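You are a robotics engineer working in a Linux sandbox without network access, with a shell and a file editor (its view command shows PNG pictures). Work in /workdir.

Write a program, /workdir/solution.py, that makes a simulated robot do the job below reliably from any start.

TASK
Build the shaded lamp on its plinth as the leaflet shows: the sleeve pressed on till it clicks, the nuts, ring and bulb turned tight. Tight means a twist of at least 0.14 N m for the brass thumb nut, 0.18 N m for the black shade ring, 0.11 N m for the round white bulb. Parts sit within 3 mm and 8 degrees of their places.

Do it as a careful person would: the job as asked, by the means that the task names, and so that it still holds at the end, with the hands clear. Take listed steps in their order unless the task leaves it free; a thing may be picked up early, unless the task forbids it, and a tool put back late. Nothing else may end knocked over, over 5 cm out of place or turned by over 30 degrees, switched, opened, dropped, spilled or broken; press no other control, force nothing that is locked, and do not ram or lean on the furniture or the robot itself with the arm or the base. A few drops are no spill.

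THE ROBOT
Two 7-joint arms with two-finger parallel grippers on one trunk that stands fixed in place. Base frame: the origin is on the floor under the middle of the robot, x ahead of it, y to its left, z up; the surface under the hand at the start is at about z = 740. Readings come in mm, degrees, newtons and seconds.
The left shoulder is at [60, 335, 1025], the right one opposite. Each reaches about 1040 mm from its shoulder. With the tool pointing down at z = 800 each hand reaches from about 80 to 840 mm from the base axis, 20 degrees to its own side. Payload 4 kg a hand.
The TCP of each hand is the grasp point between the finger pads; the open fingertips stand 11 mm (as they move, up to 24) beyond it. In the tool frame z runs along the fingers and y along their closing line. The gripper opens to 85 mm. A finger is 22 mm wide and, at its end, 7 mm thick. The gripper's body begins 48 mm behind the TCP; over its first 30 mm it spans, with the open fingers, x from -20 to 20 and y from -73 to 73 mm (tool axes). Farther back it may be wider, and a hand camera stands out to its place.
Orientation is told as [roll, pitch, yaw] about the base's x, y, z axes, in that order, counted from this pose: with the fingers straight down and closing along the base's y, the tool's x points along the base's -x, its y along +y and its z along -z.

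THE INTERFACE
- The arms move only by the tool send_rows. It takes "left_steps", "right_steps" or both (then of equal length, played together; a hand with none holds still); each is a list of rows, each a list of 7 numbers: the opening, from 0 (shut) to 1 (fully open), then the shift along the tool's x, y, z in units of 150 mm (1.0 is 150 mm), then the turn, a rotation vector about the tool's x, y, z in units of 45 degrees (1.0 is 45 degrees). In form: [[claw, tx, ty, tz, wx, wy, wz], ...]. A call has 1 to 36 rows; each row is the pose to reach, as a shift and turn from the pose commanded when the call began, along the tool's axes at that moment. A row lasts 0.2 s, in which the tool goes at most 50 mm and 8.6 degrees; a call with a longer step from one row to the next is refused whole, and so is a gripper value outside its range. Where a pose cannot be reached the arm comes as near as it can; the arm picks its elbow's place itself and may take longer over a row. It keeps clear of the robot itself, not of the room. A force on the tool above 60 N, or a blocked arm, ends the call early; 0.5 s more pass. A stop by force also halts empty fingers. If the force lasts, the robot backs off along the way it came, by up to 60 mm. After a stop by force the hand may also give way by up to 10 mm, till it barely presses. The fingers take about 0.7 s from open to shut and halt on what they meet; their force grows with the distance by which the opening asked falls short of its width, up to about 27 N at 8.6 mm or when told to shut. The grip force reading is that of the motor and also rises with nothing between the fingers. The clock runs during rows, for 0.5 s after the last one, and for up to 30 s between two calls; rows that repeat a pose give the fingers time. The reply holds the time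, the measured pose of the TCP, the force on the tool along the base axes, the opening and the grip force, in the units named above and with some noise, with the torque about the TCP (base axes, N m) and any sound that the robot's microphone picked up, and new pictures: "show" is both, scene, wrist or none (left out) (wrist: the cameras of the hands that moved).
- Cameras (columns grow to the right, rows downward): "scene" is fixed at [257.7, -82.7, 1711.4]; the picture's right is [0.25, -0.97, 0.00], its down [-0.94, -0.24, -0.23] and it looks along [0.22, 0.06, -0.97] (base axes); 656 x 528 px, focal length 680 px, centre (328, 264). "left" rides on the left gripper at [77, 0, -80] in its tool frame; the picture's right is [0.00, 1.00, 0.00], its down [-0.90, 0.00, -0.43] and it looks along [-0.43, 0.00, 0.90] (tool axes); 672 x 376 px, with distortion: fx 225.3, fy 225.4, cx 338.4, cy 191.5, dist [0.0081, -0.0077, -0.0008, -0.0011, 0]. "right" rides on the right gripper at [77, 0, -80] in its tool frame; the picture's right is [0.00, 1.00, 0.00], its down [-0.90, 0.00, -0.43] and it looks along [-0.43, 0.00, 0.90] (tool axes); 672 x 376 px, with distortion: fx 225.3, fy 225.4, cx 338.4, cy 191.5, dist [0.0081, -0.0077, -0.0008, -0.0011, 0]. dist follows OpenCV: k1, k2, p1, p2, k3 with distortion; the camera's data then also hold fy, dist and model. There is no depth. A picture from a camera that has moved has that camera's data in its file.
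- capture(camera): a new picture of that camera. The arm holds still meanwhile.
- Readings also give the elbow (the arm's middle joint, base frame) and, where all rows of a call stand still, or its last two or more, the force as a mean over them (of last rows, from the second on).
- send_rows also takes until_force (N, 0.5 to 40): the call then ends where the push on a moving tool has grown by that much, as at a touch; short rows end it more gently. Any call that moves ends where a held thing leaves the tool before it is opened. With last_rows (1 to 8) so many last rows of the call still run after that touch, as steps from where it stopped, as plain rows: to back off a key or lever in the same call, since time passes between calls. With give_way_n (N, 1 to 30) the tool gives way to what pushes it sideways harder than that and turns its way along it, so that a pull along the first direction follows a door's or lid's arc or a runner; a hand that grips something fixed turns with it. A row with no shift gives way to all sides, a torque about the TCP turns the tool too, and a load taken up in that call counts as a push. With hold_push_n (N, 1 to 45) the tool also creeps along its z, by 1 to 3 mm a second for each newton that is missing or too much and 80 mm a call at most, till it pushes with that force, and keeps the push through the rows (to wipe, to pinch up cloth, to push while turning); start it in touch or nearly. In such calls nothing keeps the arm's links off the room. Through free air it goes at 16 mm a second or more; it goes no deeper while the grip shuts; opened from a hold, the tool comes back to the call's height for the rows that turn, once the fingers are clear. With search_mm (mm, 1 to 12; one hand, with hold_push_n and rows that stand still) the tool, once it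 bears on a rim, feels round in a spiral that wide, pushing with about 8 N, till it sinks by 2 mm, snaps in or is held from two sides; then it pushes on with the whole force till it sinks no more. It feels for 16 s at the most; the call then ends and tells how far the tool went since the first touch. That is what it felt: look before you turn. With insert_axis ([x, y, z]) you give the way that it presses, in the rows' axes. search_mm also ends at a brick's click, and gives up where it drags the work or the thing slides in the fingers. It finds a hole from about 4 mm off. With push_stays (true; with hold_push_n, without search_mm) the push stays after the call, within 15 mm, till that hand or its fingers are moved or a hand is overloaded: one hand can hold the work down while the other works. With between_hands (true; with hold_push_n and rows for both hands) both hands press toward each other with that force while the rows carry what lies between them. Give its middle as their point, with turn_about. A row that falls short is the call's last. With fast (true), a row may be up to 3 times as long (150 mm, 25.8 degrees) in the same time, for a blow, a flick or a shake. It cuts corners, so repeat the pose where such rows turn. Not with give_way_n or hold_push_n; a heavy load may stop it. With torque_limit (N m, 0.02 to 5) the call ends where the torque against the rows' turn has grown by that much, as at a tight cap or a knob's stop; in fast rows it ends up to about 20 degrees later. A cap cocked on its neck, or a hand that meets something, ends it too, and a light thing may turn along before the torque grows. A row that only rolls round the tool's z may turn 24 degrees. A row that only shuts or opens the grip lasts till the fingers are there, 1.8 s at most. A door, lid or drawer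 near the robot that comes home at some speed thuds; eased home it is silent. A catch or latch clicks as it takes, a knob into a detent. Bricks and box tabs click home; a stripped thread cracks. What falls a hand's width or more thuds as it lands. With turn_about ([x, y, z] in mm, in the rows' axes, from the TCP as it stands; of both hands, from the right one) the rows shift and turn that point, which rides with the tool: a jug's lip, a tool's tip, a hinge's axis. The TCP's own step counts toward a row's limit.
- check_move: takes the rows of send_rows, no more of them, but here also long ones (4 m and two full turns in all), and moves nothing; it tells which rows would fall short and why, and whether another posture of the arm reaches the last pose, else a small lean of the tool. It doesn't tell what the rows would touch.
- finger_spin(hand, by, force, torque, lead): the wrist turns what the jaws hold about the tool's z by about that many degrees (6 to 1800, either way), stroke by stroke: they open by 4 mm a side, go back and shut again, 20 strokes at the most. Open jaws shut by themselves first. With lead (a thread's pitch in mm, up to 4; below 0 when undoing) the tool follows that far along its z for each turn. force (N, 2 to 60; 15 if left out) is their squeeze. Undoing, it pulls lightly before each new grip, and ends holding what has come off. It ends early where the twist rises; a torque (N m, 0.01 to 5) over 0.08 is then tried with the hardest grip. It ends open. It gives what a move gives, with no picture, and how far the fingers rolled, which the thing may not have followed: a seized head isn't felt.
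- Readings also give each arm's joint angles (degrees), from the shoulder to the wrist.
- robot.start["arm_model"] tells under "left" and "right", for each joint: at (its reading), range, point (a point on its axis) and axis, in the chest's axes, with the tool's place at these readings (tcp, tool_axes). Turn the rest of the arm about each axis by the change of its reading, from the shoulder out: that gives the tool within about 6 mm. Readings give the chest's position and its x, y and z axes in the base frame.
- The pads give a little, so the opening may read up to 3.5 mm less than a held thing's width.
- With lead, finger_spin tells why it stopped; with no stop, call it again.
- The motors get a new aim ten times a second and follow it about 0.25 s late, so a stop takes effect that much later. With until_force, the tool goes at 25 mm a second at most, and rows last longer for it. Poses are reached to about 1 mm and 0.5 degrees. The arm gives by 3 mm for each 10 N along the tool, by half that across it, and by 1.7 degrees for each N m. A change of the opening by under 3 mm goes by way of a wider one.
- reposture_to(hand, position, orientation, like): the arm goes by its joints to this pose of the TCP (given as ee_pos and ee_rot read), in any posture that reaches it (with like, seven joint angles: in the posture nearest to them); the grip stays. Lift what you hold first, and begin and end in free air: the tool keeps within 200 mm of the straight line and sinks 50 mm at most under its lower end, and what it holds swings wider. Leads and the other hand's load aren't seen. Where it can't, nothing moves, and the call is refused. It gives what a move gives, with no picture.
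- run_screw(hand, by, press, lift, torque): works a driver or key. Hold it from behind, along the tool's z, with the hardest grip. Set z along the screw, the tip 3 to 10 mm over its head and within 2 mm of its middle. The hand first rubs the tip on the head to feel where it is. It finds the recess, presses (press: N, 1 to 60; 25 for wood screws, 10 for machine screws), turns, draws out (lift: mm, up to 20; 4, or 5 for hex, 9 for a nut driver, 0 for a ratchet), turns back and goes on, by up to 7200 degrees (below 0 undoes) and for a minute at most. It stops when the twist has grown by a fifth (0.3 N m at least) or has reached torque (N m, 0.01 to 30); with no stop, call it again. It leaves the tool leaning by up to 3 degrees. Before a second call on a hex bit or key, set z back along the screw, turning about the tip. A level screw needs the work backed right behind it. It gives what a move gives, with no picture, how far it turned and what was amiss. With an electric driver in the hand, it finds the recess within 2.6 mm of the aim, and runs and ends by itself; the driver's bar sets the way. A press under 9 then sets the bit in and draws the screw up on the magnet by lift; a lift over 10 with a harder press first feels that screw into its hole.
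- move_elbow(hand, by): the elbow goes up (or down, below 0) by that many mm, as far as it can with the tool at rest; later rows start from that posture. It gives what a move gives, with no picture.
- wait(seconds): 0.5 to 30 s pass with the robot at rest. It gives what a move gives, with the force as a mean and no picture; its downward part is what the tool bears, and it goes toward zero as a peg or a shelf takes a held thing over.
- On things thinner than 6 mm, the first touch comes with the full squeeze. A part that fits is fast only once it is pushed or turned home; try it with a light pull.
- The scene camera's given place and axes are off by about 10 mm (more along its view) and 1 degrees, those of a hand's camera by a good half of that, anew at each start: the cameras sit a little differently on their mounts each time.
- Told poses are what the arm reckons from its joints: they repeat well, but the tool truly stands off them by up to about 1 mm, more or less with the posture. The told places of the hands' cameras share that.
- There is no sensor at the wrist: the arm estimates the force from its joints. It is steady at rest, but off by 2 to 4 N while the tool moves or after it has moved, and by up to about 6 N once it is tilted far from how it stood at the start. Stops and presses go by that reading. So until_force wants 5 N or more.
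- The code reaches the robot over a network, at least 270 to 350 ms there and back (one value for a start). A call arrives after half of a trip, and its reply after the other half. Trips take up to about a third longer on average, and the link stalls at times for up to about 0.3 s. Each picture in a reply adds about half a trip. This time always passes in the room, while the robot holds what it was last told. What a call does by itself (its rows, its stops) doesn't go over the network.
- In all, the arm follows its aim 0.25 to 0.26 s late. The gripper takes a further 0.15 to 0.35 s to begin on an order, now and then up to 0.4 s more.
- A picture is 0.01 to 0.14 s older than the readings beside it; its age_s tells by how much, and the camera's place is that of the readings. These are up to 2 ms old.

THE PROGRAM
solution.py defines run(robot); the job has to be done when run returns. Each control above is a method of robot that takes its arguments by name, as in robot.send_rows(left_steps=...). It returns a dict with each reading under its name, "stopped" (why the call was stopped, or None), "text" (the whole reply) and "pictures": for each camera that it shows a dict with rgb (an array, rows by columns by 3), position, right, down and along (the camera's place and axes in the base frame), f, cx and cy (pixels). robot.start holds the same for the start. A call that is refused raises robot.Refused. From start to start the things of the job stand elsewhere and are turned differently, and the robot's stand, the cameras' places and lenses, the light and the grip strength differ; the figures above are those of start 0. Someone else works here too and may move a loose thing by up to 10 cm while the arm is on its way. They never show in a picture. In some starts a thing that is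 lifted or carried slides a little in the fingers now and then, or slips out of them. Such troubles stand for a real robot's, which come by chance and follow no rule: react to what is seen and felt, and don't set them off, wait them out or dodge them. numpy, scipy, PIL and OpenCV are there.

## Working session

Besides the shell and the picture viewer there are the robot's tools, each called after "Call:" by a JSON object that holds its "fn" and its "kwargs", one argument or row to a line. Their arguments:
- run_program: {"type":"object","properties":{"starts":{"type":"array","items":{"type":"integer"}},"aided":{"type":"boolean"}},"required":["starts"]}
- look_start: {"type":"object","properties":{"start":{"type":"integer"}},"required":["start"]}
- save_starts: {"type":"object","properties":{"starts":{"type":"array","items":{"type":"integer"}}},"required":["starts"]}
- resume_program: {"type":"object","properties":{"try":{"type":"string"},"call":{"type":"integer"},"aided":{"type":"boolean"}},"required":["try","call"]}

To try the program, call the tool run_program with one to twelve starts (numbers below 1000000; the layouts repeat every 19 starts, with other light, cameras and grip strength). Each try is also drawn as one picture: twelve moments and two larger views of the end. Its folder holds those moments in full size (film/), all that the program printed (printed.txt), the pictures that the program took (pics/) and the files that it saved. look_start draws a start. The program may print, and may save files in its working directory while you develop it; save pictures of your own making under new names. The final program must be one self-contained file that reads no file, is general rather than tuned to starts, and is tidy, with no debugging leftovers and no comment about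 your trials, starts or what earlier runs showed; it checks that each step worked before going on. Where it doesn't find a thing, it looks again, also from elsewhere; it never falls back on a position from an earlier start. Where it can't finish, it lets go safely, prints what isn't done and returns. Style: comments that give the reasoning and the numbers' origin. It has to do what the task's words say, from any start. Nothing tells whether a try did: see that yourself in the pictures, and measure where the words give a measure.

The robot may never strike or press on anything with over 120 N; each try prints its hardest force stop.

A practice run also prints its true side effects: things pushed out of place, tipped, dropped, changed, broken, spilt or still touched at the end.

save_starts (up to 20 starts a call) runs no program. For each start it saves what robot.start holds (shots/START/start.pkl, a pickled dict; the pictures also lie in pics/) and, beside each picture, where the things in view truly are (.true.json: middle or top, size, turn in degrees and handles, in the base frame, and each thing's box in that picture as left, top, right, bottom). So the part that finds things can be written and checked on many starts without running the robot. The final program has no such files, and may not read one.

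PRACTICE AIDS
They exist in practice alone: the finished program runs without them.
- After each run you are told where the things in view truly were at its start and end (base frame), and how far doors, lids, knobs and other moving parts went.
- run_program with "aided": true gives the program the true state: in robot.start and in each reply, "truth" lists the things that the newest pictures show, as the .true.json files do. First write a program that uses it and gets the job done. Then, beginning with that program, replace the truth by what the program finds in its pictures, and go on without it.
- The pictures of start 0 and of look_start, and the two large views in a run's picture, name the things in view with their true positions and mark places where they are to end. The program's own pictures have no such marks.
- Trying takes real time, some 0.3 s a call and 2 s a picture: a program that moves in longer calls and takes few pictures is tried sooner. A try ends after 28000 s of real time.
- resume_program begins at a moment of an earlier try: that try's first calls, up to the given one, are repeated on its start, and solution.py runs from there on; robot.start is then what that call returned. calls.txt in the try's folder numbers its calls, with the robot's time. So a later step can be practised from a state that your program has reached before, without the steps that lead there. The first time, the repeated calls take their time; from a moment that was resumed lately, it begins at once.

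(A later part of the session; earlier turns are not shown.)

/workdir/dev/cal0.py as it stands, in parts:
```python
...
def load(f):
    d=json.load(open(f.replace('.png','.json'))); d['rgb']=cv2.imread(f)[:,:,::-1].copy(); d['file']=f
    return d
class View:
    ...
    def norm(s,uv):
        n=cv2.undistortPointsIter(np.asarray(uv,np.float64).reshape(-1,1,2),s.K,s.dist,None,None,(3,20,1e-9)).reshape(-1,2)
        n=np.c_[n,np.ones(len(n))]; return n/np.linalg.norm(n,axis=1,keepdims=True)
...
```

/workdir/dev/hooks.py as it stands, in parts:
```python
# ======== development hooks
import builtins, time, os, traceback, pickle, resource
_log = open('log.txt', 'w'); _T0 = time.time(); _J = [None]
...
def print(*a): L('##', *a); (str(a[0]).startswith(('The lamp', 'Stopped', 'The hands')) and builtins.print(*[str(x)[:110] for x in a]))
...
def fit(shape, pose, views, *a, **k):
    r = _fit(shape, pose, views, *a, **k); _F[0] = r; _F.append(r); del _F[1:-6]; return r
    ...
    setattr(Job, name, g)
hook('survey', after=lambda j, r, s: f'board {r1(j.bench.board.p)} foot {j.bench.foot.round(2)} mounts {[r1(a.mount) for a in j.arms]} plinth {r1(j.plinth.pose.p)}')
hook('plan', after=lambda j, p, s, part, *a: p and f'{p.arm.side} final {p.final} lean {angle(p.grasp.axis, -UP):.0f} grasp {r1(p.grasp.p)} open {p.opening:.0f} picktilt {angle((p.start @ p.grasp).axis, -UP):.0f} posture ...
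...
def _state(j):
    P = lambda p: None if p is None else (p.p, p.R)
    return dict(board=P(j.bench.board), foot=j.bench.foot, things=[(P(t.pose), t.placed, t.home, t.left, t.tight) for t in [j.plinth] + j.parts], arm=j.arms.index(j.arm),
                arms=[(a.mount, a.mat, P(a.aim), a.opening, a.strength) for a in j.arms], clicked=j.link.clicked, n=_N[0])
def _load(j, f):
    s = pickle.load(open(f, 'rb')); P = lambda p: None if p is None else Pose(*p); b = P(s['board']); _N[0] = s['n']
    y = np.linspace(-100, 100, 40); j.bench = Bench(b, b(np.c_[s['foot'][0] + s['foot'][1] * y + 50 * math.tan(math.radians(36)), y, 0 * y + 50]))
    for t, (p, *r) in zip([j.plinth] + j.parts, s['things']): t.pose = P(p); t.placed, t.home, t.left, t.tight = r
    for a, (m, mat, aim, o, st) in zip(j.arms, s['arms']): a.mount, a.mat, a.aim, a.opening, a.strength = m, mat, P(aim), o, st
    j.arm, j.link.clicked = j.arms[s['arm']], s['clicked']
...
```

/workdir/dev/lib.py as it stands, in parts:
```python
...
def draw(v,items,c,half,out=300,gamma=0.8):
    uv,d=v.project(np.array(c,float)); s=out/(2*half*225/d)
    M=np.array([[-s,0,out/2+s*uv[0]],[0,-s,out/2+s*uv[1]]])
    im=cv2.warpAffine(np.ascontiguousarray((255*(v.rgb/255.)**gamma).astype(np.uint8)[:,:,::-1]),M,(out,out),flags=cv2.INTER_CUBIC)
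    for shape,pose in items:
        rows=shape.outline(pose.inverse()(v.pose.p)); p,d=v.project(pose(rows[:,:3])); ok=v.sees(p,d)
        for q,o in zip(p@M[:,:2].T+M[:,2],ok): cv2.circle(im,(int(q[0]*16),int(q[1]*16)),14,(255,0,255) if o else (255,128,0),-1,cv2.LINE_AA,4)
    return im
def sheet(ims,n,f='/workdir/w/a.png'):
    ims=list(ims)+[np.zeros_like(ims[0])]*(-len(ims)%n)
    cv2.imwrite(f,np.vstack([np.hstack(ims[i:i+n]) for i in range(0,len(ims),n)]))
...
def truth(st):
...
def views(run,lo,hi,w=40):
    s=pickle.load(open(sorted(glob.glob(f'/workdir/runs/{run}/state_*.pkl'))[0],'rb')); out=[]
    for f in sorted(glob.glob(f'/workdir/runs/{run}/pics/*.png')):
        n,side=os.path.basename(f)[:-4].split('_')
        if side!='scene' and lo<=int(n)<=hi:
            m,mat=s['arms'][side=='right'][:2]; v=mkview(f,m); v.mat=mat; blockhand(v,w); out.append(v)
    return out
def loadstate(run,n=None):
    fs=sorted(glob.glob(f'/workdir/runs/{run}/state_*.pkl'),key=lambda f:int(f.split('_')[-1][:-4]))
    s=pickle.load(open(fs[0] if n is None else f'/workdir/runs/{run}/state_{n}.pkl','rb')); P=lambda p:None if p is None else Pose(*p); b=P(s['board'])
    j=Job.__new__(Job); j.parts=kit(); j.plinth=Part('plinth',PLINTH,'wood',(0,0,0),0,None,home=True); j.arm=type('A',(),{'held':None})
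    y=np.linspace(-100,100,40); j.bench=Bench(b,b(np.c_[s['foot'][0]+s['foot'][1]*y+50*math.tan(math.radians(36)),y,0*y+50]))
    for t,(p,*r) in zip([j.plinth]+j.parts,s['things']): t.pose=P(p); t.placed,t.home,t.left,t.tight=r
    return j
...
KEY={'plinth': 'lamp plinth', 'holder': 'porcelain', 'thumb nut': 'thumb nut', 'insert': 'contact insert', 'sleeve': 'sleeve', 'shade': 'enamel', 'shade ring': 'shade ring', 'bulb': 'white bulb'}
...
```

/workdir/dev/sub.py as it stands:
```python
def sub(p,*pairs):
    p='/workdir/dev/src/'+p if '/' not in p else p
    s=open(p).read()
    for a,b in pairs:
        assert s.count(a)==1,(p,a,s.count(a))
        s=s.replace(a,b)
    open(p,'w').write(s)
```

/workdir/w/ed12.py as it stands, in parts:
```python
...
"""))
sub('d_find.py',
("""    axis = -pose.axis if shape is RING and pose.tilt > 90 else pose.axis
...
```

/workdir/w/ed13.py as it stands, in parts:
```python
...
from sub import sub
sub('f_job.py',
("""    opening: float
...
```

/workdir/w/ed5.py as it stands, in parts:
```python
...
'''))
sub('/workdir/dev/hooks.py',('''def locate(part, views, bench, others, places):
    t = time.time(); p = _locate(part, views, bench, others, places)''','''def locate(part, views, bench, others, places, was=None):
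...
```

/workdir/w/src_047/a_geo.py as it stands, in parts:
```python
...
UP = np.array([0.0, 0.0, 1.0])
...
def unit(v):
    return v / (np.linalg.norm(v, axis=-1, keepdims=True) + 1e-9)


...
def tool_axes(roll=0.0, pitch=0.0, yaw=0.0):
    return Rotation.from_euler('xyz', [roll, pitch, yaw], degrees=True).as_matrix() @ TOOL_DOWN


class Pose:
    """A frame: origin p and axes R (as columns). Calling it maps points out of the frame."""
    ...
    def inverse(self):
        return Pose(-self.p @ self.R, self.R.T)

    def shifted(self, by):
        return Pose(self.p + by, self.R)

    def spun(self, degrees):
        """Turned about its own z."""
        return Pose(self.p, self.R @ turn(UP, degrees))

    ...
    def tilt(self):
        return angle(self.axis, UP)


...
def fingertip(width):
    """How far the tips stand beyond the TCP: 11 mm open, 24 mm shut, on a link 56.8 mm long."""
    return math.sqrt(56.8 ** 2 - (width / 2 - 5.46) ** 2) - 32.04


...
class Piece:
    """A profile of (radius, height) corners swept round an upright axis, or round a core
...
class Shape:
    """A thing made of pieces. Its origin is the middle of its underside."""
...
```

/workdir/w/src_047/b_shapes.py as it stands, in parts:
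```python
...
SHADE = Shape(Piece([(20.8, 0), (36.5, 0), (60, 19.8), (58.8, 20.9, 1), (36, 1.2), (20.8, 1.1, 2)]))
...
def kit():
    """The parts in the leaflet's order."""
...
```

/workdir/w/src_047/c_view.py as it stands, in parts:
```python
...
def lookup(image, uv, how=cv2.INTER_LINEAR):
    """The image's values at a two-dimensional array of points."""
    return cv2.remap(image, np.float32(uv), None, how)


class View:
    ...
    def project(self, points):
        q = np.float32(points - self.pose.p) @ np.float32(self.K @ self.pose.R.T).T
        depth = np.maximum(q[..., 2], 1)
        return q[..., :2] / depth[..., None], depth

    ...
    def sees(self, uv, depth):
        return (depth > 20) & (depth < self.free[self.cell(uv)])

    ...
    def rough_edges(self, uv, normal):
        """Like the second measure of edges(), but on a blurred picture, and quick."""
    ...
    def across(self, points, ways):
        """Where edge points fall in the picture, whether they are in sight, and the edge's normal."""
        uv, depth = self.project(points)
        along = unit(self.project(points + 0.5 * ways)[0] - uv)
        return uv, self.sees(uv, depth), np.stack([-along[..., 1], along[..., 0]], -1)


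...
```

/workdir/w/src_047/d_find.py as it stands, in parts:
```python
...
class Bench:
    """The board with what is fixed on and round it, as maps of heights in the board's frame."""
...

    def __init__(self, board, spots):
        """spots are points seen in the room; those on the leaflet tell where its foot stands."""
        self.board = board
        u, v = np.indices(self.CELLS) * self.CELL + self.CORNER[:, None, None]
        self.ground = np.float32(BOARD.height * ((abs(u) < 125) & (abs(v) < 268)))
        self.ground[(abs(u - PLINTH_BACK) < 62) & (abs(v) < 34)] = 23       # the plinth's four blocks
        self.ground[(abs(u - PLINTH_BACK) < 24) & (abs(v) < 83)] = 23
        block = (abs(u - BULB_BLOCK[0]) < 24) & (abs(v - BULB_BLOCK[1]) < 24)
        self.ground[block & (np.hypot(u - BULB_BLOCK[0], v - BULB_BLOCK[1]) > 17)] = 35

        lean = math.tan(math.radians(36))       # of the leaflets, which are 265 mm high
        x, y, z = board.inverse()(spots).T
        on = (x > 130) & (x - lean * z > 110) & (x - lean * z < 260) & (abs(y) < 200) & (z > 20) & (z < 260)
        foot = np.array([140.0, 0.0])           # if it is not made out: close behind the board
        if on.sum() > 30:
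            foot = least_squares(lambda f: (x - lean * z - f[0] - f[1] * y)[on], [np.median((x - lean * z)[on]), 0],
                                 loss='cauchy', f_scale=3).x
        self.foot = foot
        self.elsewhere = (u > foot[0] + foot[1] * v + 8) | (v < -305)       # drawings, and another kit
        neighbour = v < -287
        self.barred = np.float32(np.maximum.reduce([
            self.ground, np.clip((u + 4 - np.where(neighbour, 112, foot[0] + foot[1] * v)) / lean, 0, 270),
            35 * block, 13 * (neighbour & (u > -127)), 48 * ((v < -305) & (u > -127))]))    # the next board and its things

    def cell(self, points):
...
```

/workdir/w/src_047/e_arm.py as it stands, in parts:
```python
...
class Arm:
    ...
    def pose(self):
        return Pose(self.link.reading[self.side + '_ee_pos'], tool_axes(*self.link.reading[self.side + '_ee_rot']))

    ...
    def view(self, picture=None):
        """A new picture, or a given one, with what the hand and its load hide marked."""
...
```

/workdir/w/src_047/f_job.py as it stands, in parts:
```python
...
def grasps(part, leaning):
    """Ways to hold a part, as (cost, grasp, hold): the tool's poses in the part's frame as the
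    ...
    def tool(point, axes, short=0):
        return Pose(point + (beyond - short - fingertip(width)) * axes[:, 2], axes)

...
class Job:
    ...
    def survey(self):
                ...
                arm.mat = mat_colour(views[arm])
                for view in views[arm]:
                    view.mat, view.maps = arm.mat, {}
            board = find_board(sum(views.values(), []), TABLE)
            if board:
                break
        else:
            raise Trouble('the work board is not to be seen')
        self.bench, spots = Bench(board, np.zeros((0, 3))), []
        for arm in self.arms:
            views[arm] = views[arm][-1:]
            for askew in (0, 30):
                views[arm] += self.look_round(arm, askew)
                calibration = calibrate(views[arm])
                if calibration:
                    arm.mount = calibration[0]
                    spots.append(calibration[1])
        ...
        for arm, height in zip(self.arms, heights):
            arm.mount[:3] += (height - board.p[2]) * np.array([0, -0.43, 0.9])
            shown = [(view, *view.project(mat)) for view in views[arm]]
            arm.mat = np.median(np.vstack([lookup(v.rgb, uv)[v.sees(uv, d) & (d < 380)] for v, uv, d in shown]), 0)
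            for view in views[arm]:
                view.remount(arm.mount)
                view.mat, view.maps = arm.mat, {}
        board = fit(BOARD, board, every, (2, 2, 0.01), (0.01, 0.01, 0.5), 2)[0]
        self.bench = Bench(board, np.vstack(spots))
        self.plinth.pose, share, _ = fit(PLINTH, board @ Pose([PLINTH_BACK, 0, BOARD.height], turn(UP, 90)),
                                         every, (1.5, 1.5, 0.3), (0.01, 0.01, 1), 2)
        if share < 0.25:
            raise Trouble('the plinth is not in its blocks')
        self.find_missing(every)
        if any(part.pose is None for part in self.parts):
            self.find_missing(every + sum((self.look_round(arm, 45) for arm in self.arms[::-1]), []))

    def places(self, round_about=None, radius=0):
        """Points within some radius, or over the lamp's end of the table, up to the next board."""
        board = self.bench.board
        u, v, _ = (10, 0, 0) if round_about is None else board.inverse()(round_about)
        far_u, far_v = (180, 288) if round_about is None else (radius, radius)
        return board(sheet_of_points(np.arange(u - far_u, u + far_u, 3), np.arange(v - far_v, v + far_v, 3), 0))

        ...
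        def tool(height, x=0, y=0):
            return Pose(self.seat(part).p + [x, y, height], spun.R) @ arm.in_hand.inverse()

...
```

```bash
cd /workdir && cat dev/t5.py dev/replay.py; ls w/*.pkl | head -30; cat dev/src/a_geo.py
```

```text
exec(open('/workdir/dev/replay.py').read())
for st in map(int,sys.argv[1:]):
    job=replay(st); T,B=truth(st); t=time.time()
    try: job.survey()
    except Trouble as e: print(st,e)
    b=job.bench.board
    out=[s for e,s in (vs(p,p.pose,T) for p in [job.plinth]+job.parts) if e>2.3]
    print(st,'board',(B.inverse()@b).p.round(1)[:2],'%.2f'%B.gap(b)[1],'plinth',(B.inverse()(job.plinth.pose.p)-[50,0,0]).round(1),out,'%.0fs'%(time.time()-t),flush=True)
    pickle.dump(dict(board=(b.p,b.R),foot=job.bench.foot,things=[(t.name,None if t.pose is None else (t.pose.p,t.pose.R)) for t in [job.plinth]+job.parts],mounts=[a.mount for a in job.arms],mats=[a.mat for a in job.arms]),open(f'/workdir/w/survey{st}.pkl','wb'))
exec(open('/workdir/dev/lib.py').read())
def rundir(st): return sorted(glob.glob(f'/workdir/runs/01[567]_start{st}'))[-1]
class Fake:
    Refused=KeyError
    def __init__(s,d):
        s.start={'pictures':{k:loadpic(f'{d}/pics/000_{k}.png') for k in('left','right')},'time':0}
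        for k in('left','right'):
            t=View(s.start['pictures'][k]).told@CAM.inverse()
            s.start.update({k+'_ee_pos':t.p,k+'_ee_rot':Rotation.from_matrix(t.R@TOOL_DOWN).as_euler('xyz',degrees=True),k+'_grip_width':85})
def replay(st,d=None):
    d=d or rundir(st); job=Job(Fake(d))
    files={k:sorted(glob.glob(f'{d}/pics/*_{k}.png'))[1:] for k in('left','right')}
    job.allviews=[]
    def nxt(arm):
        v=mkview(files[arm.side].pop(0),arm.mount); blockhand(v); v.mat=arm.mat; v.side=arm.side; job.allviews.append(v); return v
    old=Arm.view
    for arm in job.arms:
        arm.unwind=lambda x=0:None
        arm.view=lambda picture=None,arm=arm: old(arm,picture) if picture else nxt(arm)
    used=set()
    def look_round(arm,askew=0):
        if arm in used: return []
        used.add(arm); return [nxt(arm) for _ in range(min(NV,len(files[arm.side])))]
    job.look_round=look_round
    return job
NV=7
KEY={'plinth':'lamp plinth','holder':'porcelain','thumb nut':'thumb nut','insert':'contact insert','sleeve':'sleeve','shade':'enamel','shade ring':'shade ring','bulb':'white bulb'}
def vs(part,pose,T):
    if pose is None: return 99,'NONE'
    c=pose(part.shape.height/2*UP); t=min([t for t in T if KEY[part.name] in t['name']],key=lambda t:np.linalg.norm(c-t['centre']))
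    e=c-t['centre']; dt=abs(pose.tilt-t['tilt'])
    return max(np.linalg.norm(e),dt/3),f"{part.name} err {e.round(1)} tilt {pose.tilt:.0f}/{t['tilt']}"
w/cols.pkl
w/feat0.pkl
w/feat1.pkl
w/survey114.pkl
w/survey115.pkl
w/survey116.pkl
w/survey117.pkl
w/survey118.pkl
w/survey119.pkl
w/survey120.pkl
w/survey121.pkl
w/survey122.pkl
w/survey123.pkl
w/survey124.pkl
w/survey125.pkl
w/survey126.pkl
w/survey127.pkl
w/survey128.pkl
w/survey129.pkl
w/survey130.pkl
w/survey131.pkl
w/survey132.pkl
import itertools
import math
import re
from dataclasses import dataclass
from functools import lru_cache

import cv2
import numpy as np
from scipy.optimize import least_squares
from scipy.spatial.transform import Rotation

# ---------------------------------------------------------------- geometry

UP = np.array([0.0, 0.0, 1.0])
TOOL_DOWN = np.diag([-1.0, 1.0, -1.0])      # the tool's axes at roll = pitch = yaw = 0


def unit(v):
    return v / (np.linalg.norm(v, axis=-1, keepdims=True) + 1e-9)


def turn(axis, degrees):
    return Rotation.from_rotvec(np.asarray(axis, float) * degrees, degrees=True).as_matrix()


def angle(a, b):
    return math.degrees(math.acos(np.clip(unit(a) @ unit(b), -1, 1)))


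def swing(a, b):
    """The shortest rotation that takes direction a to direction b."""
    axis = np.cross(a, b)
    if np.linalg.norm(axis) < 1e-6:
        axis = np.cross(a, [0.6, 0.8, 0.0])
    return turn(unit(axis), angle(a, b))


def wrap(degrees):
    return (degrees + 180) % 360 - 180


def evenly(weights, count):
    """So many indices, spread in proportion to the weights."""
    total = np.cumsum(weights)
    return np.searchsorted(total, (np.arange(count) + 0.5) / count * total[-1])


def tool_axes(roll=0.0, pitch=0.0, yaw=0.0):
    return Rotation.from_euler('xyz', [roll, pitch, yaw], degrees=True).as_matrix() @ TOOL_DOWN


class Pose:
    """A frame: origin p and axes R (as columns). Calling it maps points out of the frame."""

    def __init__(self, p=(0, 0, 0), R=np.eye(3)):
        self.p, self.R = np.array(p, float), np.array(R, float)

    def __call__(self, points):
        return np.asarray(points, float) @ self.R.T + self.p

    def __matmul__(self, other):
        return Pose(self(other.p), self.R @ other.R)

    def inverse(self):
        return Pose(-self.p @ self.R, self.R.T)

    def shifted(self, by):
        return Pose(self.p + by, self.R)

    def spun(self, degrees):
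        """Turned about its own z."""
        return Pose(self.p, self.R @ turn(UP, degrees))

    def gap(self, other):
        """How far another pose is from this one: mm and degrees."""
        cos = (np.trace(self.R.T @ other.R) - 1) / 2
        return np.linalg.norm(other.p - self.p), math.degrees(math.acos(np.clip(cos, -1, 1)))

    @property
    def axis(self):
        return self.R[:, 2]

    @property
    def tilt(self):
        return angle(self.axis, UP)


# ---------------------------------------------------------------- the gripper

def fingertip(width):
    """How far the tips stand beyond the TCP: 11 mm open, 24 mm shut, on a link 56.8 mm long."""
    return math.sqrt(56.8 ** 2 - (width / 2 - 5.46) ** 2) - 32.04


def hand_slabs(width):
    """The hand as convex slabs in the tool frame, those that its camera sees first. Each is an
    outline of (y, z) corners, drawn out from one x to another."""
    gap, tip = width / 2, fingertip(width)
    pad = [(gap, tip), (gap + 7.5, tip), (gap + 12, tip - 16), (gap + 14, tip - 38), (gap, tip - 38)]
    links = [(gap, tip - 38), (gap + 14, tip - 38), (gap + 31, tip - 50),
             (61 + 0.14 * width, -63 - 0.28 * width), (38, -92), (8, -78)]
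    slabs = [(-half, half, np.array(corners) * [side, 1]) for half, corners in ((11, pad), (19, links)) for side in (1, -1)]
    for x0, x1, y, z0, z1 in ((-20, 20, 38, -92, -62),          # palm
                              (-42, 42, 42, -150, -85),         # motor
                              (-48, 48, 48, -330, -150),        # wrist
                              (0, 85, 52, -175, -125),          # the wing on the wrist
                              (20, 100, 20, -110, -68)):        # camera
        slabs.append((x0, x1, np.array([(-y, z0), (y, z0), (y, z1), (-y, z1)])))
    return [np.array([np.c_[np.full(len(corners), x), corners] for x in (x0, x1)]) for x0, x1, corners in slabs]


@lru_cache(64)
def hand_points(width):
    """Points on the two pads, 4 mm apart, and on the rest of the hand, 12 mm apart."""
    points = []
    for k, (low, high) in enumerate(hand_slabs(width)):
        spacing = 4 if k < 2 else 12
        edge = np.vstack([np.linspace(a, b, 2 + int(np.linalg.norm(b - a) / spacing))[1:]
                          for a, b in zip(low, np.roll(low, -1, 0))])
        face = np.vstack([low.mean(0) + (edge[::2] - low.mean(0)) * share for share in (0.33, 0.67)])
        shifts = np.linspace(0, high[0] - low[0], 2 + int((high - low)[0, 0] / spacing))
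        points.append(np.vstack([*(edge + shifts[:, None]), face, face + shifts[-1]]))
    return np.vstack(points[:2]), np.vstack(points[2:])


# ---------------------------------------------------------------- shapes

class Piece:
    """A profile of (radius, height) corners swept round an upright axis, or round a core
    rectangle of the given half sizes. Corners marked with a third entry show as edges."""

    CELL = 0.25     # mm, the grid of the inside test

    def __init__(self, profile, core=(0, 0), at=(0, 0), ball=None):
        self.corners = np.array([c[:2] for c in profile], float)
        self.core, self.at, self.ball = np.array(core, float), np.array([*at, 0.0]), ball
        self.low = self.corners.min(0) - 1
        grid = np.zeros(((self.corners.max(0) + 2 - self.low) / self.CELL).astype(int)[::-1], np.uint8)
        polygon = self.corners.copy()
        polygon[polygon[:, 0] == 0, 0] = -1     # reach over the axis, which the erosion must spare
        cv2.fillPoly(grid, [np.round((polygon - self.low) / self.CELL).astype(np.int32)], 1)
        self.grid = cv2.erode(grid, np.ones((5, 5), np.uint8))
        rings = [self.ring(*c[:2], 2.0) for c in profile if len(c) > 2]
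        self.rim = np.vstack([p for p, _ in rings])
        self.rim_way = np.vstack([np.cross(UP, out) for _, out in rings])
        self.rim_weight = np.hstack([np.full(len(p), c[2]) for (p, _), c in
                                     zip(rings, [c for c in profile if len(c) > 2])])
        self.walk = []      # (radius, height, unit step along the profile), every 2 mm
        for a, b in zip(self.corners, np.roll(self.corners, -1, 0)):
            n = max(1, round(np.linalg.norm(b - a) / 2))
            self.walk += [(*(a + (b - a) * (k + 0.5) / n), *unit(b - a)) for k in range(n) if a[0] or b[0]]
        self.walk = np.array(self.walk)

    def ring(self, radius, height, spacing):
        """Points of one level line, with their outward directions."""
        n = max(3, round(radius * math.pi / 2 / spacing))
        points, outs = [], []
        for k in range(4):
            a = (k + (np.arange(n) + 0.5) / n) * math.pi / 2
            out = np.c_[np.cos(a), np.sin(a)]
            corner = np.sign(out[0]) * self.core
            side = np.round([math.cos((k + 1) * math.pi / 2), math.sin((k + 1) * math.pi / 2)])
            way = np.array([-side[1], side[0]])
            run = np.arange(spacing / 2, 2 * abs(way @ self.core), spacing)[:, None]
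            points += [corner + radius * out, corner + radius * side + run * way]
            outs += [out, np.tile(side, (len(run), 1))]
        points, outs = np.vstack(points), np.vstack(outs)
        return np.c_[points, np.full(len(points), height)] + self.at, np.c_[outs, np.zeros(len(outs))]

    def skin(self, spacing):
        rings = [self.ring(r, h, spacing)[0] for r, h, _, _ in self.walk[::max(1, round(spacing / 2))]]
        x, y = np.meshgrid(*[np.arange(-half, half, spacing) for half in self.core])
        return np.vstack(rings + [np.c_[x.ravel(), y.ravel(), np.full(x.size, self.corners[:, 1].max())] + self.at])

    def inside(self, points):
        q = points - self.at
        r = np.hypot(np.maximum(abs(q[..., 0]) - self.core[0], 0), np.maximum(abs(q[..., 1]) - self.core[1], 0))
        column = ((r - self.low[0]) / self.CELL + 0.5).astype(int).clip(0, self.grid.shape[1] - 1)
        row = ((q[..., 2] - self.low[1]) / self.CELL + 0.5).astype(int).clip(0, self.grid.shape[0] - 1)
        return self.grid[row, column] > 0

    def outline(self, eye):
        """Rows of (point, direction, weight) on the edges, and on the limbs as seen from eye."""
        rows = [np.c_[self.rim, self.rim_way, self.rim_weight]]
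        if not self.core.any():
            e = eye - self.at
            r, h, dr, dh = self.walk.T
            # Where the line of sight grazes a cone: its normal (dh, -dr) is square to that line.
            cos = (dh * r + dr * (e[2] - h)) / (dh * math.hypot(e[0], e[1]) + 1e-9)
            on = (abs(cos) < 0.95) & (dh > 0.3)
            if self.ball:
                on &= h < self.ball[2]
            for sign in (1, -1):
                a = math.atan2(e[1], e[0]) + sign * np.arccos(cos[on])
                out = np.c_[np.cos(a), np.sin(a), np.zeros(len(a))]
                rows.append(np.c_[out * r[on, None] + np.outer(h[on], UP) + self.at,
                                  out * dr[on, None] + np.outer(dh[on], UP), np.ones(len(a))])
        if self.ball:
            radius, height, neck = self.ball
            sight = eye - height * UP
            lift = radius / np.linalg.norm(sight)
            a = np.linspace(0, 2 * math.pi, round(math.pi * radius), endpoint=False)
            out = np.c_[np.cos(a), np.sin(a), 0 * a] @ swing(UP, sight).T
            points = height * UP + radius * (lift * unit(sight) + math.sqrt(1 - lift ** 2) * out)
            rows.append(np.c_[points, np.cross(unit(sight), out), np.ones(len(a))][points[:, 2] > neck])
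        return np.vstack(rows)


class Shape:
    """A thing made of pieces. Its origin is the middle of its underside."""

    def __init__(self, *pieces):
        self.pieces = pieces
        self.round = not any(p.core.any() for p in pieces)
        self.height = max(p.corners[:, 1].max() for p in pieces)
        self.middle = (pieces[0].ball[1] if pieces[0].ball else self.height / 2) * UP
        self.radius = max(p.corners[:, 0].max() + p.core.max() for p in pieces)
        self.skin = np.vstack([p.skin(2.5 if self.radius < 65 else 5) for p in pieces])
        self.rims = np.vstack([p.ring(r, h, 6)[0] for p in pieces for r, h in p.corners])
        self.size = np.linalg.norm(self.rims - self.middle, axis=1).max()
        self.sketches = None

    def in_sight(self, points, eye):
        reach = np.arange(1.0, min(2 * self.size + 20, 90), 1.5)
        path = points[:, None] + unit(eye - points)[:, None] * reach[:, None]
        return ~np.any([p.inside(path).any(1) for p in self.pieces], 0)

    def outline(self, eye):
        rows = np.vstack([p.outline(eye) for p in self.pieces])
        return rows[self.in_sight(rows[:, :3], eye)]

    def sketch(self, degrees):
        """Outline rows, and 24 points on the thing followed by 24 just beside it, as seen from
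        +x so many degrees off the axis. They are tabled, so that many poses are tried at once."""
        if self.sketches is None:
            lines, dots = [], []
            for a in range(0, 181, 4) if self.round else [0]:
                axes = turn([0, 1, 0], a)
                eye = self.middle + 200 * axes[:, 2]
                rows, skin = self.outline(eye), self.skin[self.in_sight(self.skin, eye)]
                if self.pieces[0].ball and a < 150:     # a bulb's cap is of another colour
                    skin = skin[skin[:, 2] > 25]
                lines.append(rows[evenly(rows[:, 6], 48)])
                hull = cv2.convexHull(np.float32((self.skin - self.middle) @ axes[:, :2]))[:, 0]
                sides = np.roll(hull, -1, 0) - hull
                border = (hull + sides * np.linspace(0, 0.9, 10)[:, None, None]).swapaxes(0, 1).reshape(-1, 2)
                border = border[evenly(np.repeat(np.linalg.norm(sides, axis=1), 10), 24)]
                dots.append(np.r_[skin[evenly(np.ones(len(skin)), 24)],
                                  self.middle + (border + 4 * unit(border)) @ axes[:, :2].T])
            self.sketches = np.float32(lines), np.float32(dots)
        row = np.minimum(np.round(degrees / 4).astype(int), len(self.sketches[0]) - 1)
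        return self.sketches[0][row], self.sketches[1][row]
```

```bash
cd /workdir && cat > w/l1.py <<'E'
exec(open('/workdir/dev/lib.py').read())
ims=[]
for st in (206,199,190,197,207,200):
    run=f'047_start{st}'; j=loadstate(run); s=pickle.load(open(sorted(glob.glob(f'runs/{run}/state_*.pkl'),key=lambda f:int(f.split('_')[-1][:-4]))[0],'rb'))
    V=views(run,1,44,85); b=j.bench.board; f=j.bench.foot
    z,v=np.meshgrid(np.arange(200,0,-1.),np.arange(330,-330,-1.),indexing='ij')
    P=b(np.dstack([f[0]+f[1]*v+z*math.tan(math.radians(36)),v,z]))
    tot=0;W=1e-3
    for x in V:
        uv,d=x.project(P); w=x.sees(uv,d)*(250/np.maximum(d,200))**2
        tot=tot+w[...,None]*lookup(x.rgb,uv); W=W+w
    im=np.uint8(tot/W[...,None])[:,:,::-1].copy()
    T,B=truth(st); l=[t for t in T if t['name']=='shaded lamp leaflet'][0]; c=b.inverse()(l['centre'])
    for e in (-210,210): cv2.line(im,(int(330-c[1]-e),0),(int(330-c[1]-e),15),(0,0,255),1)
    print(st,len(V),f,c)
    ims.append(im)
sheet(ims,2)
E
python w/l1.py
```

```text
206 16 [1.34592180e+02 4.51180569e-02] [246.59667357  -4.44555663 133.08858003]
199 16 [ 1.65733110e+02 -3.98300696e-03] [278.62092494  34.80609882 132.92056305]
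190 16 [ 1.43813988e+02 -2.03006367e-02] [256.25485426 -17.24310562 132.91066033]
197 16 [1.58082398e+02 8.52471062e-02] [264.86893019 -64.2414742  132.89111354]
207 16 [1.56029299e+02 8.16637099e-02] [269.20415032  19.90275424 132.93842575]
200 16 [ 1.66888691e+02 -5.62446178e-02] [278.82038294   6.73343485 132.86851465]
```

View /workdir/w/a.png

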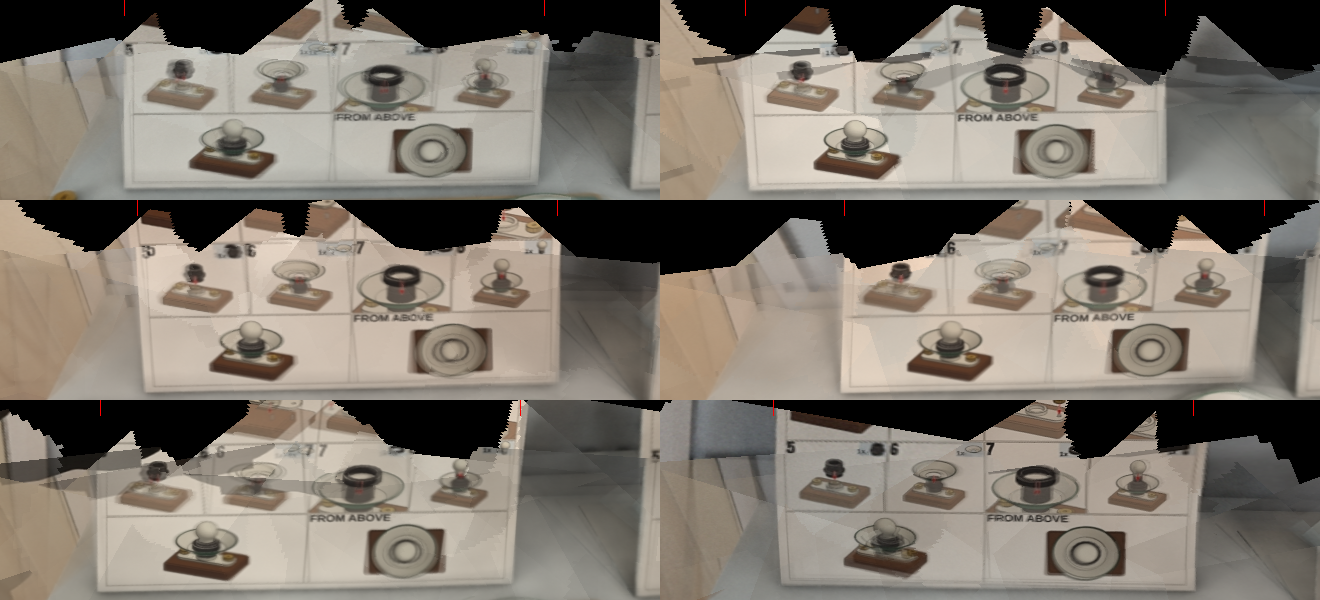

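```bash
cd /workdir && cat > w/moves.py <<'E'
import re,glob,sys,collections,numpy as np,json
exec(open('/workdir/dev/lib.py').read())
n=0
for f in sorted(glob.glob('runs/*_start*/log.txt')):
    run=int(f[5:8]); st=int(f.split('start')[1].split('/')[0])
    if run not in (18,31,33,45,47,32,46): continue
    T,B=truth(st); L=open(f).read().split('\n'); seen=collections.defaultdict(list); n+=1; touched=set(); cur=None
    T0=[t for t in T]
    out=[]
    for l in L:
        m=re.search(r'> (put_on|set_down)|fingers',l)
        if m and cur: touched.add(cur)
        m=re.search(r'> pick_up (.*)',l)
        if m: cur=m.group(1)
        if ' is on' in l: touched.discard('thumb nut')
        m=re.search(r'locate (.*?) \(.*?\) \[(.*?)\] tilt.*err \[(.*?)\]',l)
        if m and m.group(1) not in touched:
            c=np.array(eval(m.group(2)))-eval(m.group(3)); t=min([t for t in T if KEY[m.group(1)] in t['name']],key=lambda t:np.linalg.norm(c-t['centre']))
            d=np.linalg.norm(c-t['centre'])
            if d>12 and not any(o[0]==m.group(1) for o in out): out.append((m.group(1),l[:4],B.inverse()(t['centre']).round().astype(int).tolist(),B.inverse()(c).round().astype(int).tolist(),round(d)))
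    if out: print(run,st,out)
print(n)
E
python w/moves.py
```

```text
32 140 [('bulb', ' 969', [-72, -30, 39], [-64, -160, 19], 132)]
45 178 [('bulb', ' 713', [-72, -30, 39], [-93, 73, 19], 107)]
46 3001 [('thumb nut', ' 331', [-28, 113, 6], [63, -187, 6], 313)]
46 4009 [('insert', '  98', [-25, 240, 9], [-85, 220, 9], 63)]
46 4010 [('holder', '  93', [75, 185, 7], [18, 201, 7], 59)]
47 195 [('thumb nut', ' 150', [-38, -8, 6], [-27, -67, 6], 60)]
47 200 [('insert', ' 789', [-85, 175, 9], [-17, 134, 9], 79)]
47 207 [('holder', ' 145', [99, 178, 7], [25, 165, 7], 75)]
68
```

```bash
cd /workdir && cat dev/sub.py && cat > w/ed14.py <<'E'
import sys; sys.path.insert(0,'/workdir/dev')
from sub import sub
sub('d_find.py',
('''    def __init__(self, board, spots):
        """spots are points seen in the room; those on the leaflet tell where its foot stands."""''',
'''    def __init__(self, board, spots=np.zeros((0, 3)), views=()):
        """spots are points seen in the views; those on the leaflet tell where its foot stands."""'''),
('''        foot = np.array([140.0, 0.0])           # if it is not made out: close behind the board
        if on.sum() > 30:
            foot = least_squares(lambda f: (x - lean * z - f[0] - f[1] * y)[on], [np.median((x - lean * z)[on]), 0],
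                                 loss='cauchy', f_scale=3).x
        self.foot = foot
        self.elsewhere = (u > foot[0] + foot[1] * v + 8) | (v < -305)       # drawings, and another kit
        neighbour = v < -287
        self.barred = np.float32(np.maximum.reduce([
            self.ground, np.clip((u + 4 - np.where(neighbour, 112, foot[0] + foot[1] * v)) / lean, 0, 270),
            35 * block, 13 * (neighbour & (u > -127)), 48 * ((v < -305) & (u > -127))]))    # the next board and its things
''',
'''        behind, beside = u - 140, -np.inf       # if it is not made out: close to the board, and all along it
        if on.sum() > 30:
            foot, slant = least_squares(lambda f: (x - lean * z - f[0] - f[1] * y)[on], [np.median((x - lean * z)[on]), 0],
                                        loss='cauchy', f_scale=3).x
            # Its sides, 420 mm apart, show as edges in its plane.
            y, z = np.meshgrid(np.arange(-320, 321), np.arange(20, 110, 4))
            plane, rising = board(np.dstack([foot + slant * y + lean * z, y - slant * lean * z, z])), board.R @ [lean, 0, 1]
            shown = [(view, *view.across(plane, rising)) for view in views]
            edges = sum((view.rough_edges(uv, normal) * seen).sum(0) for view, uv, seen, normal in shown)
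            middle = np.argmax(edges[:-420] + edges[420:]) - 110
            behind, beside = u - foot - slant * v, abs(v + slant * (u - foot) - middle) - 210
        neighbour = (v < -287) & (u > -127)     # the next board, with its kit and its leaflet
        self.elsewhere = (behind > 8) & (beside < 0) | neighbour & (v < -305)
        self.barred = np.float32(np.maximum.reduce([
            self.ground, 35 * block, np.clip((behind + 4) / lean, 0, 270) * (beside < 6),
            neighbour * np.maximum(np.where(v < -305, 48, 13), np.clip((u - 108) / lean, 0, 270))]))
'''))
sub('f_job.py',
("self.bench, spots = Bench(board, np.zeros((0, 3))), []","self.bench, spots = Bench(board), []"),
("Bench(board, np.vstack(spots))","Bench(board, np.vstack(spots), every)"),
("u, v, _ = (10, 0, 0) if round_about","u, v, _ = (35, 0, 0) if round_about"),
("far_u, far_v = (180, 288)","far_u, far_v = (205, 288)"),
)
E
python w/ed14.py && cat > w/l2.py <<'E'
exec(open('/workdir/dev/lib.py').read())
import inspect
for run in sorted(glob.glob('runs/04[57]_start*')):
    st=int(run.split('start')[1]); run=run[5:]
    s=pickle.load(open(sorted(glob.glob(f'runs/{run}/state_*.pkl'),key=lambda f:int(f.split('_')[-1][:-4]))[0],'rb'))
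    V=views(run,1,44,85); b=Pose(*s['board']); y=np.linspace(-100,100,40); f=s['foot']
    B=Bench(b,b(np.c_[f[0]+f[1]*y+50*math.tan(math.radians(36)),y,0*y+50]),V)
    T,_=truth(st); l=[t for t in T if t['name']=='shaded lamp leaflet'][0]; c=b.inverse()(l['centre'])
    i=int((c[0]-B.CORNER[0])/B.CELL); v=np.arange(B.CELLS[1])*B.CELL+B.CORNER[1]; on=v[B.elsewhere[i]&(v>-304)]
    print(st,'left edge err',round(on.max()-c[1]-210,1),'right',round(on.min()-c[1]+210,1))
E
python w/l2.py
```

```text
def sub(p,*pairs):
    p='/workdir/dev/src/'+p if '/' not in p else p
    s=open(p).read()
    for a,b in pairs:
        assert s.count(a)==1,(p,a,s.count(a))
        s=s.replace(a,b)
    open(p,'w').write(s)
172 left edge err -2.1 right -0.6
173 left edge err -1.0 right 0.5
174 left edge err -1.1 right 0.4
175 left edge err -0.7 right 0.8
176 left edge err -0.2 right 1.3
178 left edge err -0.0 right 1.5
179 left edge err -1.1 right 0.4
181 left edge err -1.9 right -0.4
183 left edge err -1.6 right -0.1
187 left edge err -0.7 right 0.8
188 left edge err -2.5 right -1.0
189 left edge err -1.5 right -0.0
190 left edge err -2.3 right -0.8
195 left edge err -0.8 right 0.7
196 left edge err -1.5 right 0.0
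197 left edge err 1.2 right 2.7
199 left edge err -0.3 right 1.2
200 left edge err -0.7 right 0.8
201 left edge err -0.5 right 1.0
203 left edge err -0.5 right 1.0
204 left edge err -0.1 right 1.4
205 left edge err -1.4 right 0.1
206 left edge err -0.1 right 1.4
207 left edge err -0.4 right 1.1
```

```bash
cd /workdir && python - <<'E'
import sys; sys.path.insert(0,'dev')
from sub import sub
sub('/workdir/dev/hooks.py',
("foot {j.bench.foot.round(2)} ",""),
("foot=j.bench.foot,","maps=zlib.compress(pickle.dumps((j.bench.elsewhere, j.bench.barred))),"),
("import builtins,","import zlib, builtins,"),
("""    y = np.linspace(-100, 100, 40); j.bench = Bench(b, b(np.c_[s['foot'][0] + s['foot'][1] * y + 50 * math.tan(math.radians(36)), y, 0 * y + 50]))
""","""    j.bench = Bench(b)
    if 'maps' in s: j.bench.elsewhere, j.bench.barred = pickle.loads(zlib.decompress(s['maps']))
"""))
s=open('dev/lib.py').read()
old="    y=np.linspace(-100,100,40); j.bench=Bench(b,b(np.c_[s['foot'][0]+s['foot'][1]*y+50*math.tan(math.radians(36)),y,0*y+50]))\n"
assert s.count(old)==2
s=s.replace(old,"    j.bench=mkbench(b,s)\n")
s+='''
def mkbench(b,s,V=()):
    import zlib
    if 'maps' in s:
        B=Bench(b); B.elsewhere,B.barred=pickle.loads(zlib.decompress(s['maps'])); return B
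    if not V: return Bench(b)
    y=np.linspace(-100,100,40); return Bench(b,b(np.c_[s['foot'][0]+s['foot'][1]*y+50*math.tan(math.radians(36)),y,0*y+50]),V)
def picat(run,t0,t1):
    """picture files taken between these robot times, from the log's order"""
    L=[l for l in open(f'/workdir/runs/{run}/log.txt') if ' pic ' in l]
    F=[f for f in sorted(glob.glob(f'/workdir/runs/{run}/pics/*.png'),key=lambda f:int(os.path.basename(f).split('_')[0])) if not os.path.basename(f).startswith('000')]
    assert len(L)==len(F),(len(L),len(F))
    return [int(os.path.basename(f).split('_')[0]) for l,f in zip(L,F) if t0<=int(l.split('/')[0])<=t1]
'''
open('dev/lib.py','w').write(s)
E
cat > w/s1.py <<'E'
exec(open('/workdir/dev/lib.py').read())
import re
ims=[]
for run in sorted(glob.glob('runs/04[57]_start*')):
    run=run[5:]; L=open(f'runs/{run}/log.txt').read().split('\n')
    i=next((i for i,l in enumerate(L) if '> put_on shade' in l and 'ring' not in l),None)
    if i is None: continue
    l=next((l for l in L[i:i+30] if '< see_held' in l),None)
    if not l: continue
    t=int(l.split('/')[0]); m=re.search(r'\] \[([^\[]*?)\] tilt.*err \[(.*?)\]',l); true=np.array(eval(m.group(1)))-eval(m.group(2))
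    n=picat(run,t,t)[-1]; v=views(run,n,n,3)[0]; part=kit()[5]
    G=[h for _,g,h in grasps(part,False)[:2]]
    exp=min((v.tool@h.inverse() for h in G),key=lambda p:np.linalg.norm(p(SHADE.middle)-true))
    out=[]
    sight=unit(exp(SHADE.middle)-v.pose.p)
    for off,reach in ((0*UP,4),(-4*UP,4),(3*sight,4),(-3*sight,4),(0*UP,2.5),(0*UP,6)):
        p,sh,_=fit(SHADE,exp.shifted(off),[v],(3,3,3),(6,6,6),reach,axes=v.tool.R); out.append('%.2f/%.1f'%(sh,np.linalg.norm(p(SHADE.middle)-true)))
    print(run,(exp(SHADE.middle)-true).round(1),m.group(2),out)
    if '195' in run:
        ims=[draw(v,[(SHADE,q)],exp(SHADE.middle),75,600) for q in (exp,fit(SHADE,exp,[v],(3,3,3),(6,6,6),4,axes=v.tool.R)[0])]
sheet(ims,2)
E
python w/s1.py
```

```text
045_start173 [ 0.1 -0.2 -2.2] 1.2, -0.3, -0.2 ['0.89/0.4', '0.20/6.3', '0.89/0.5', '0.73/1.0', '0.89/0.4', '0.89/0.4']
045_start174 [ 1.5 -0.6 -1.9] 1.6, -0.2, 0.9 ['0.81/1.9', '0.41/2.5', '0.80/2.1', '0.64/2.8', '0.53/2.9', '0.81/1.9']
045_start175 [-2.5  0.2  1.8] 0.1, -0.3, 0.9 ['0.87/1.2', '0.42/12.5', '0.88/1.2', '0.87/1.2', '0.87/1.2', '0.84/1.2']
045_start176 [ 0.7  0.  -1.9] 0.2, 0.6, -0.2 ['0.90/1.1', '0.18/8.2', '0.90/1.2', '0.90/1.0', '0.90/1.1', '0.90/1.1']
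045_start178 [ 1.6 -0.3 -3.6] 1.8, -1.0, -0.6 ['0.52/3.0', '0.14/6.7', '0.58/1.6', '0.47/7.0', '0.42/2.3', '0.61/4.3']
045_start179 [-0.5 -0.3 -2. ] -0.7, 1.3, -0.8 ['0.92/0.7', '0.16/5.4', '0.91/0.8', '0.92/0.7', '0.91/0.7', '0.91/0.7']
045_start181 [-0.9  1.4 -0.3] 0.1, -0.7, 0.1 ['0.93/0.5', '0.26/3.0', '0.93/0.5', '0.93/0.6', '0.93/0.5', '0.93/0.5']
045_start187 [-0.3 -1.5 -1.8] -0.2, -0.4, 0.5 ['0.78/1.1', '0.15/6.0', '0.78/1.3', '0.60/1.4', '0.36/1.2', '0.78/1.2']
045_start188 [ 0.3  0.7 -2.7] 1.0, 1.3, -0.5 ['0.91/1.4', '0.44/3.1', '0.90/1.5', '0.73/1.5', '0.48/1.9', '0.91/1.4']
045_start189 [ 0.6  1.1 -2.2] 0.9, 1.7, -0.1 ['0.84/1.8', '0.23/6.1', '0.84/1.9', '0.68/3.3', '0.84/1.8', '0.84/1.8']
047_start190 [ 0.7 -3.2 -2.2] 0.6, -2.8, -0.5 ['0.61/3.9', '0.29/5.6', '0.84/3.8', '0.50/3.9', '0.45/2.6', '0.84/3.7']
047_start195 [ 0.6 -0.6 -1.8] -3.2, 3.0, 2.1 ['0.66/3.7', '0.20/5.0', '0.83/0.9', '0.68/4.8', '0.60/2.0', '0.67/4.5']
047_start196 [ 1.3 -1.7 -2.8] 1.4, -2.5, -0.7 ['0.75/3.0', '0.15/6.1', '0.76/3.2', '0.57/0.2', '0.36/2.0', '0.75/3.0']
047_start197 [ 0.8 -0.6 -1.9] 0.4, -1.4, 0.6 ['0.62/3.2', '0.19/6.5', '0.72/1.7', '0.62/3.2', '0.45/1.7', '0.62/3.3']
047_start200 [ 1.   0.6 -3.3] -2.5, -5.4, 0.6 ['0.59/2.8', '0.19/6.0', '0.41/0.5', '0.56/4.7', '0.37/3.5', '0.60/1.7']
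047_start201 [ 0.9  0.  -2.8] 2.3, 0.2, -0.9 ['0.58/3.1', '0.20/8.4', '0.59/3.5', '0.54/2.3', '0.43/2.3', '0.79/2.9']
047_start203 [-0.2 -0.8 -2.5] -1.8, 2.5, 1.6 ['0.62/3.7', '0.14/6.8', '0.64/0.9', '0.59/3.6', '0.49/2.2', '0.62/3.8']
047_start204 [ 0.4 -0.4 -1.6] 0.2, 0.1, 0.5 ['0.90/0.8', '0.23/7.3', '0.91/0.7', '0.91/0.9', '0.91/0.8', '0.91/0.8']
047_start205 [ 0.3 -0.8 -2.5] -1.5, 2.8, 1.9 ['0.68/0.5', '0.19/6.7', '0.83/1.2', '0.68/3.7', '0.44/1.4', '0.82/1.1']
047_start207 [-2.4  4.9  2. ] 0.7, 0.9, -0.2 ['0.79/1.3', '0.60/5.1', '0.80/1.5', '0.78/1.2', '0.58/3.3', '0.80/1.5']
```

View /workdir/w/a.png

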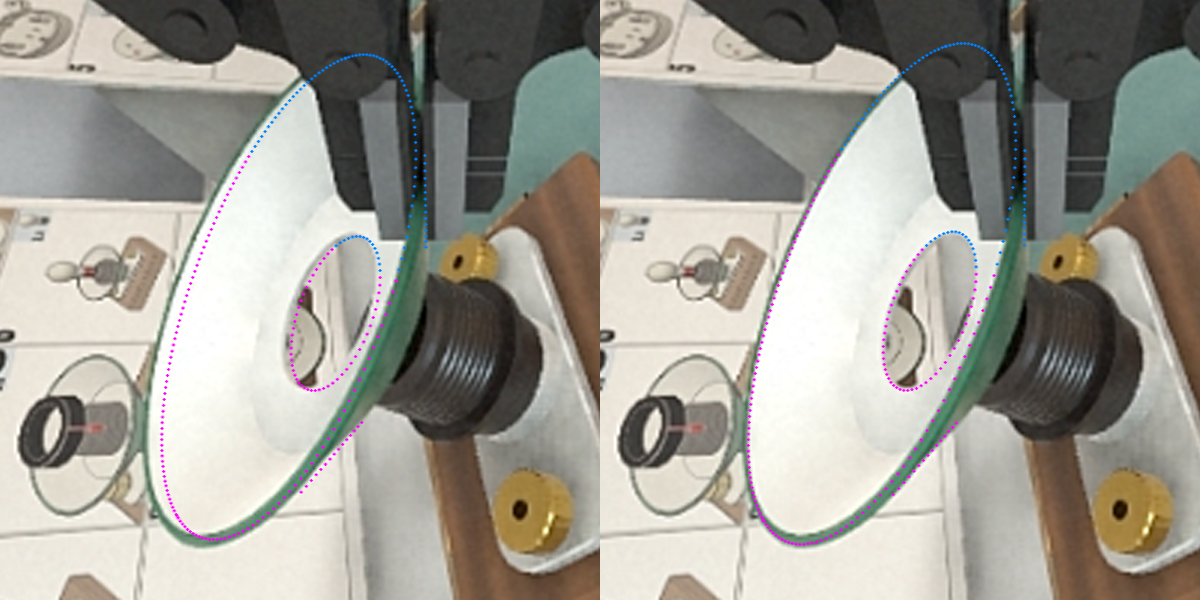

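```bash
cd /workdir && cat > w/s2.py <<'E'
exec(open('/workdir/dev/lib.py').read())
import re
cases=[]
for run in sorted(glob.glob('runs/04[57]_start*')):
    run=run[5:]; L=open(f'runs/{run}/log.txt').read().split('\n')
    i=next((i for i,l in enumerate(L) if '> put_on shade' in l and 'ring' not in l),None)
    if i is None: continue
    l=next((l for l in L[i:i+30] if '< see_held' in l),None)
    if not l: continue
    t=int(l.split('/')[0]); m=re.search(r'\] \[([^\[]*?)\] tilt.*err \[(.*?)\] true tilt (\d+)',l); true=np.array(eval(m.group(1)))-eval(m.group(2))
    n=picat(run,t,t)[-1]; v=views(run,n,n,3)[0]; cases.append((run,v,true,m.group(3)))
print([c[3] for c in cases])
def hold(lean,flip,h=16.2):
    axes=tool_axes(lean,0,90); return Pose(np.array([54,0,h])+(6.6-fingertip(3))*axes[:,2],axes).spun(flip)
S2=Shape(Piece([(20.8, 0), (36.5, 0), (60, 19.8,0.7), (58.8, 20.9, 1), (36, 1.2), (20.8, 1.1, 2)]))
S3=Shape(Piece([(20.8, 0), (36.5, 0), (60.3, 19.3,0.7), (58.6, 20.9, 1), (36, 1.2), (20.8, 1.1, 2)]))
for name,S,lean,sh,tw,offs in (('old',SHADE,49,3,6,(0,)),('47',SHADE,47,3,6,(0,)),('47m',SHADE,47,3,6,(0,3,-3)),('47 s2',S2,47,3,6,(0,)),('47m s2',S2,47,3,6,(0,3,-3)),('47m s3',S3,47,3,6,(0,3,-3)),('47 pinch',SHADE,47,1,3,(0,3,-3))):
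    E=[];X=[];Sh=[]
    for run,v,true,_ in cases:
        exp=min((v.tool@hold(lean,f).inverse() for f in (0,180)),key=lambda p:np.linalg.norm(p(SHADE.middle)-true)); sight=unit(exp(SHADE.middle)-v.pose.p)
        p,s,_=max((fit(S,exp.shifted(o*sight),[v],(sh,)*3,(tw,)*3,4,axes=v.tool.R) for o in offs),key=lambda f:f[1])
        E.append(np.linalg.norm((p(SHADE.middle)-true)[:2])); X.append(exp(SHADE.middle)-true); Sh.append(s)
    print(name,np.round(E,1).tolist(),'mean',np.mean(E).round(2),'share',np.min(Sh).round(2),np.mean(Sh).round(2),'exp',np.median(X,0).round(1))
print(np.round(np.linalg.norm(np.array(X)[:,:2],axis=1),1).tolist())
E
python w/s2.py
```

```text
['2', '3', '1', '2', '2', '2', '2', '2', '3', '2', '2', '2', '2', '2', '2', '2', '2', '2', '2', '3']
old [0.4, 1.9, 0.6, 1.1, 2.8, 0.6, 0.1, 1.1, 1.3, 1.8, 3.9, 3.1, 2.9, 2.4, 2.7, 2.9, 3.3, 0.5, 0.5, 1.2] mean 1.75 share 0.52 0.76 exp [ 0.5 -0.3 -2.1]
47 [0.4, 1.9, 0.2, 1.0, 2.9, 0.7, 0.1, 1.1, 1.3, 1.8, 3.7, 0.7, 2.9, 1.4, 0.2, 3.0, 1.2, 0.6, 1.0, 6.4] mean 1.62 share 0.35 0.79 exp [ 0.6 -0.2 -0.2]
47m [0.4, 1.9, 0.3, 0.9, 2.9, 0.7, 0.1, 1.1, 1.3, 1.9, 3.7, 0.7, 3.0, 1.4, 0.2, 2.9, 1.2, 0.5, 1.2, 8.3] mean 1.72 share 0.37 0.81 exp [ 0.6 -0.2 -0.2]
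47 s2 [0.3, 1.8, 0.8, 1.2, 2.5, 0.6, 0.1, 1.0, 1.2, 1.7, 3.6, 0.6, 2.8, 1.4, 0.4, 2.9, 1.1, 0.6, 1.0, 5.5] mean 1.56 share 0.36 0.71 exp [ 0.6 -0.2 -0.2]
47m s2 [0.4, 1.9, 0.4, 1.2, 3.1, 0.7, 0.1, 1.0, 1.2, 1.8, 3.7, 0.7, 3.0, 1.6, 0.2, 2.9, 1.2, 0.6, 1.1, 4.5] mean 1.56 share 0.39 0.72 exp [ 0.6 -0.2 -0.2]
47m s3 [0.5, 1.4, 0.7, 0.6, 2.6, 0.9, 0.2, 0.8, 1.0, 1.4, 3.3, 0.7, 2.4, 1.3, 0.6, 2.4, 1.0, 0.8, 0.5, 4.8] mean 1.4 share 0.37 0.72 exp [ 0.6 -0.2 -0.2]
47 pinch [0.4, 1.9, 0.3, 1.0, 2.8, 0.6, 0.3, 1.0, 1.3, 1.8, 3.6, 0.8, 2.9, 1.4, 0.4, 3.1, 1.2, 0.4, 1.1, 6.5] mean 1.63 share 0.34 0.8 exp [ 0.6 -0.2 -0.2]
[0.2, 1.8, 2.3, 0.9, 1.8, 0.4, 1.6, 1.5, 0.9, 1.4, 3.4, 1.0, 2.2, 1.2, 1.3, 1.1, 0.9, 0.6, 1.0, 5.4]
```

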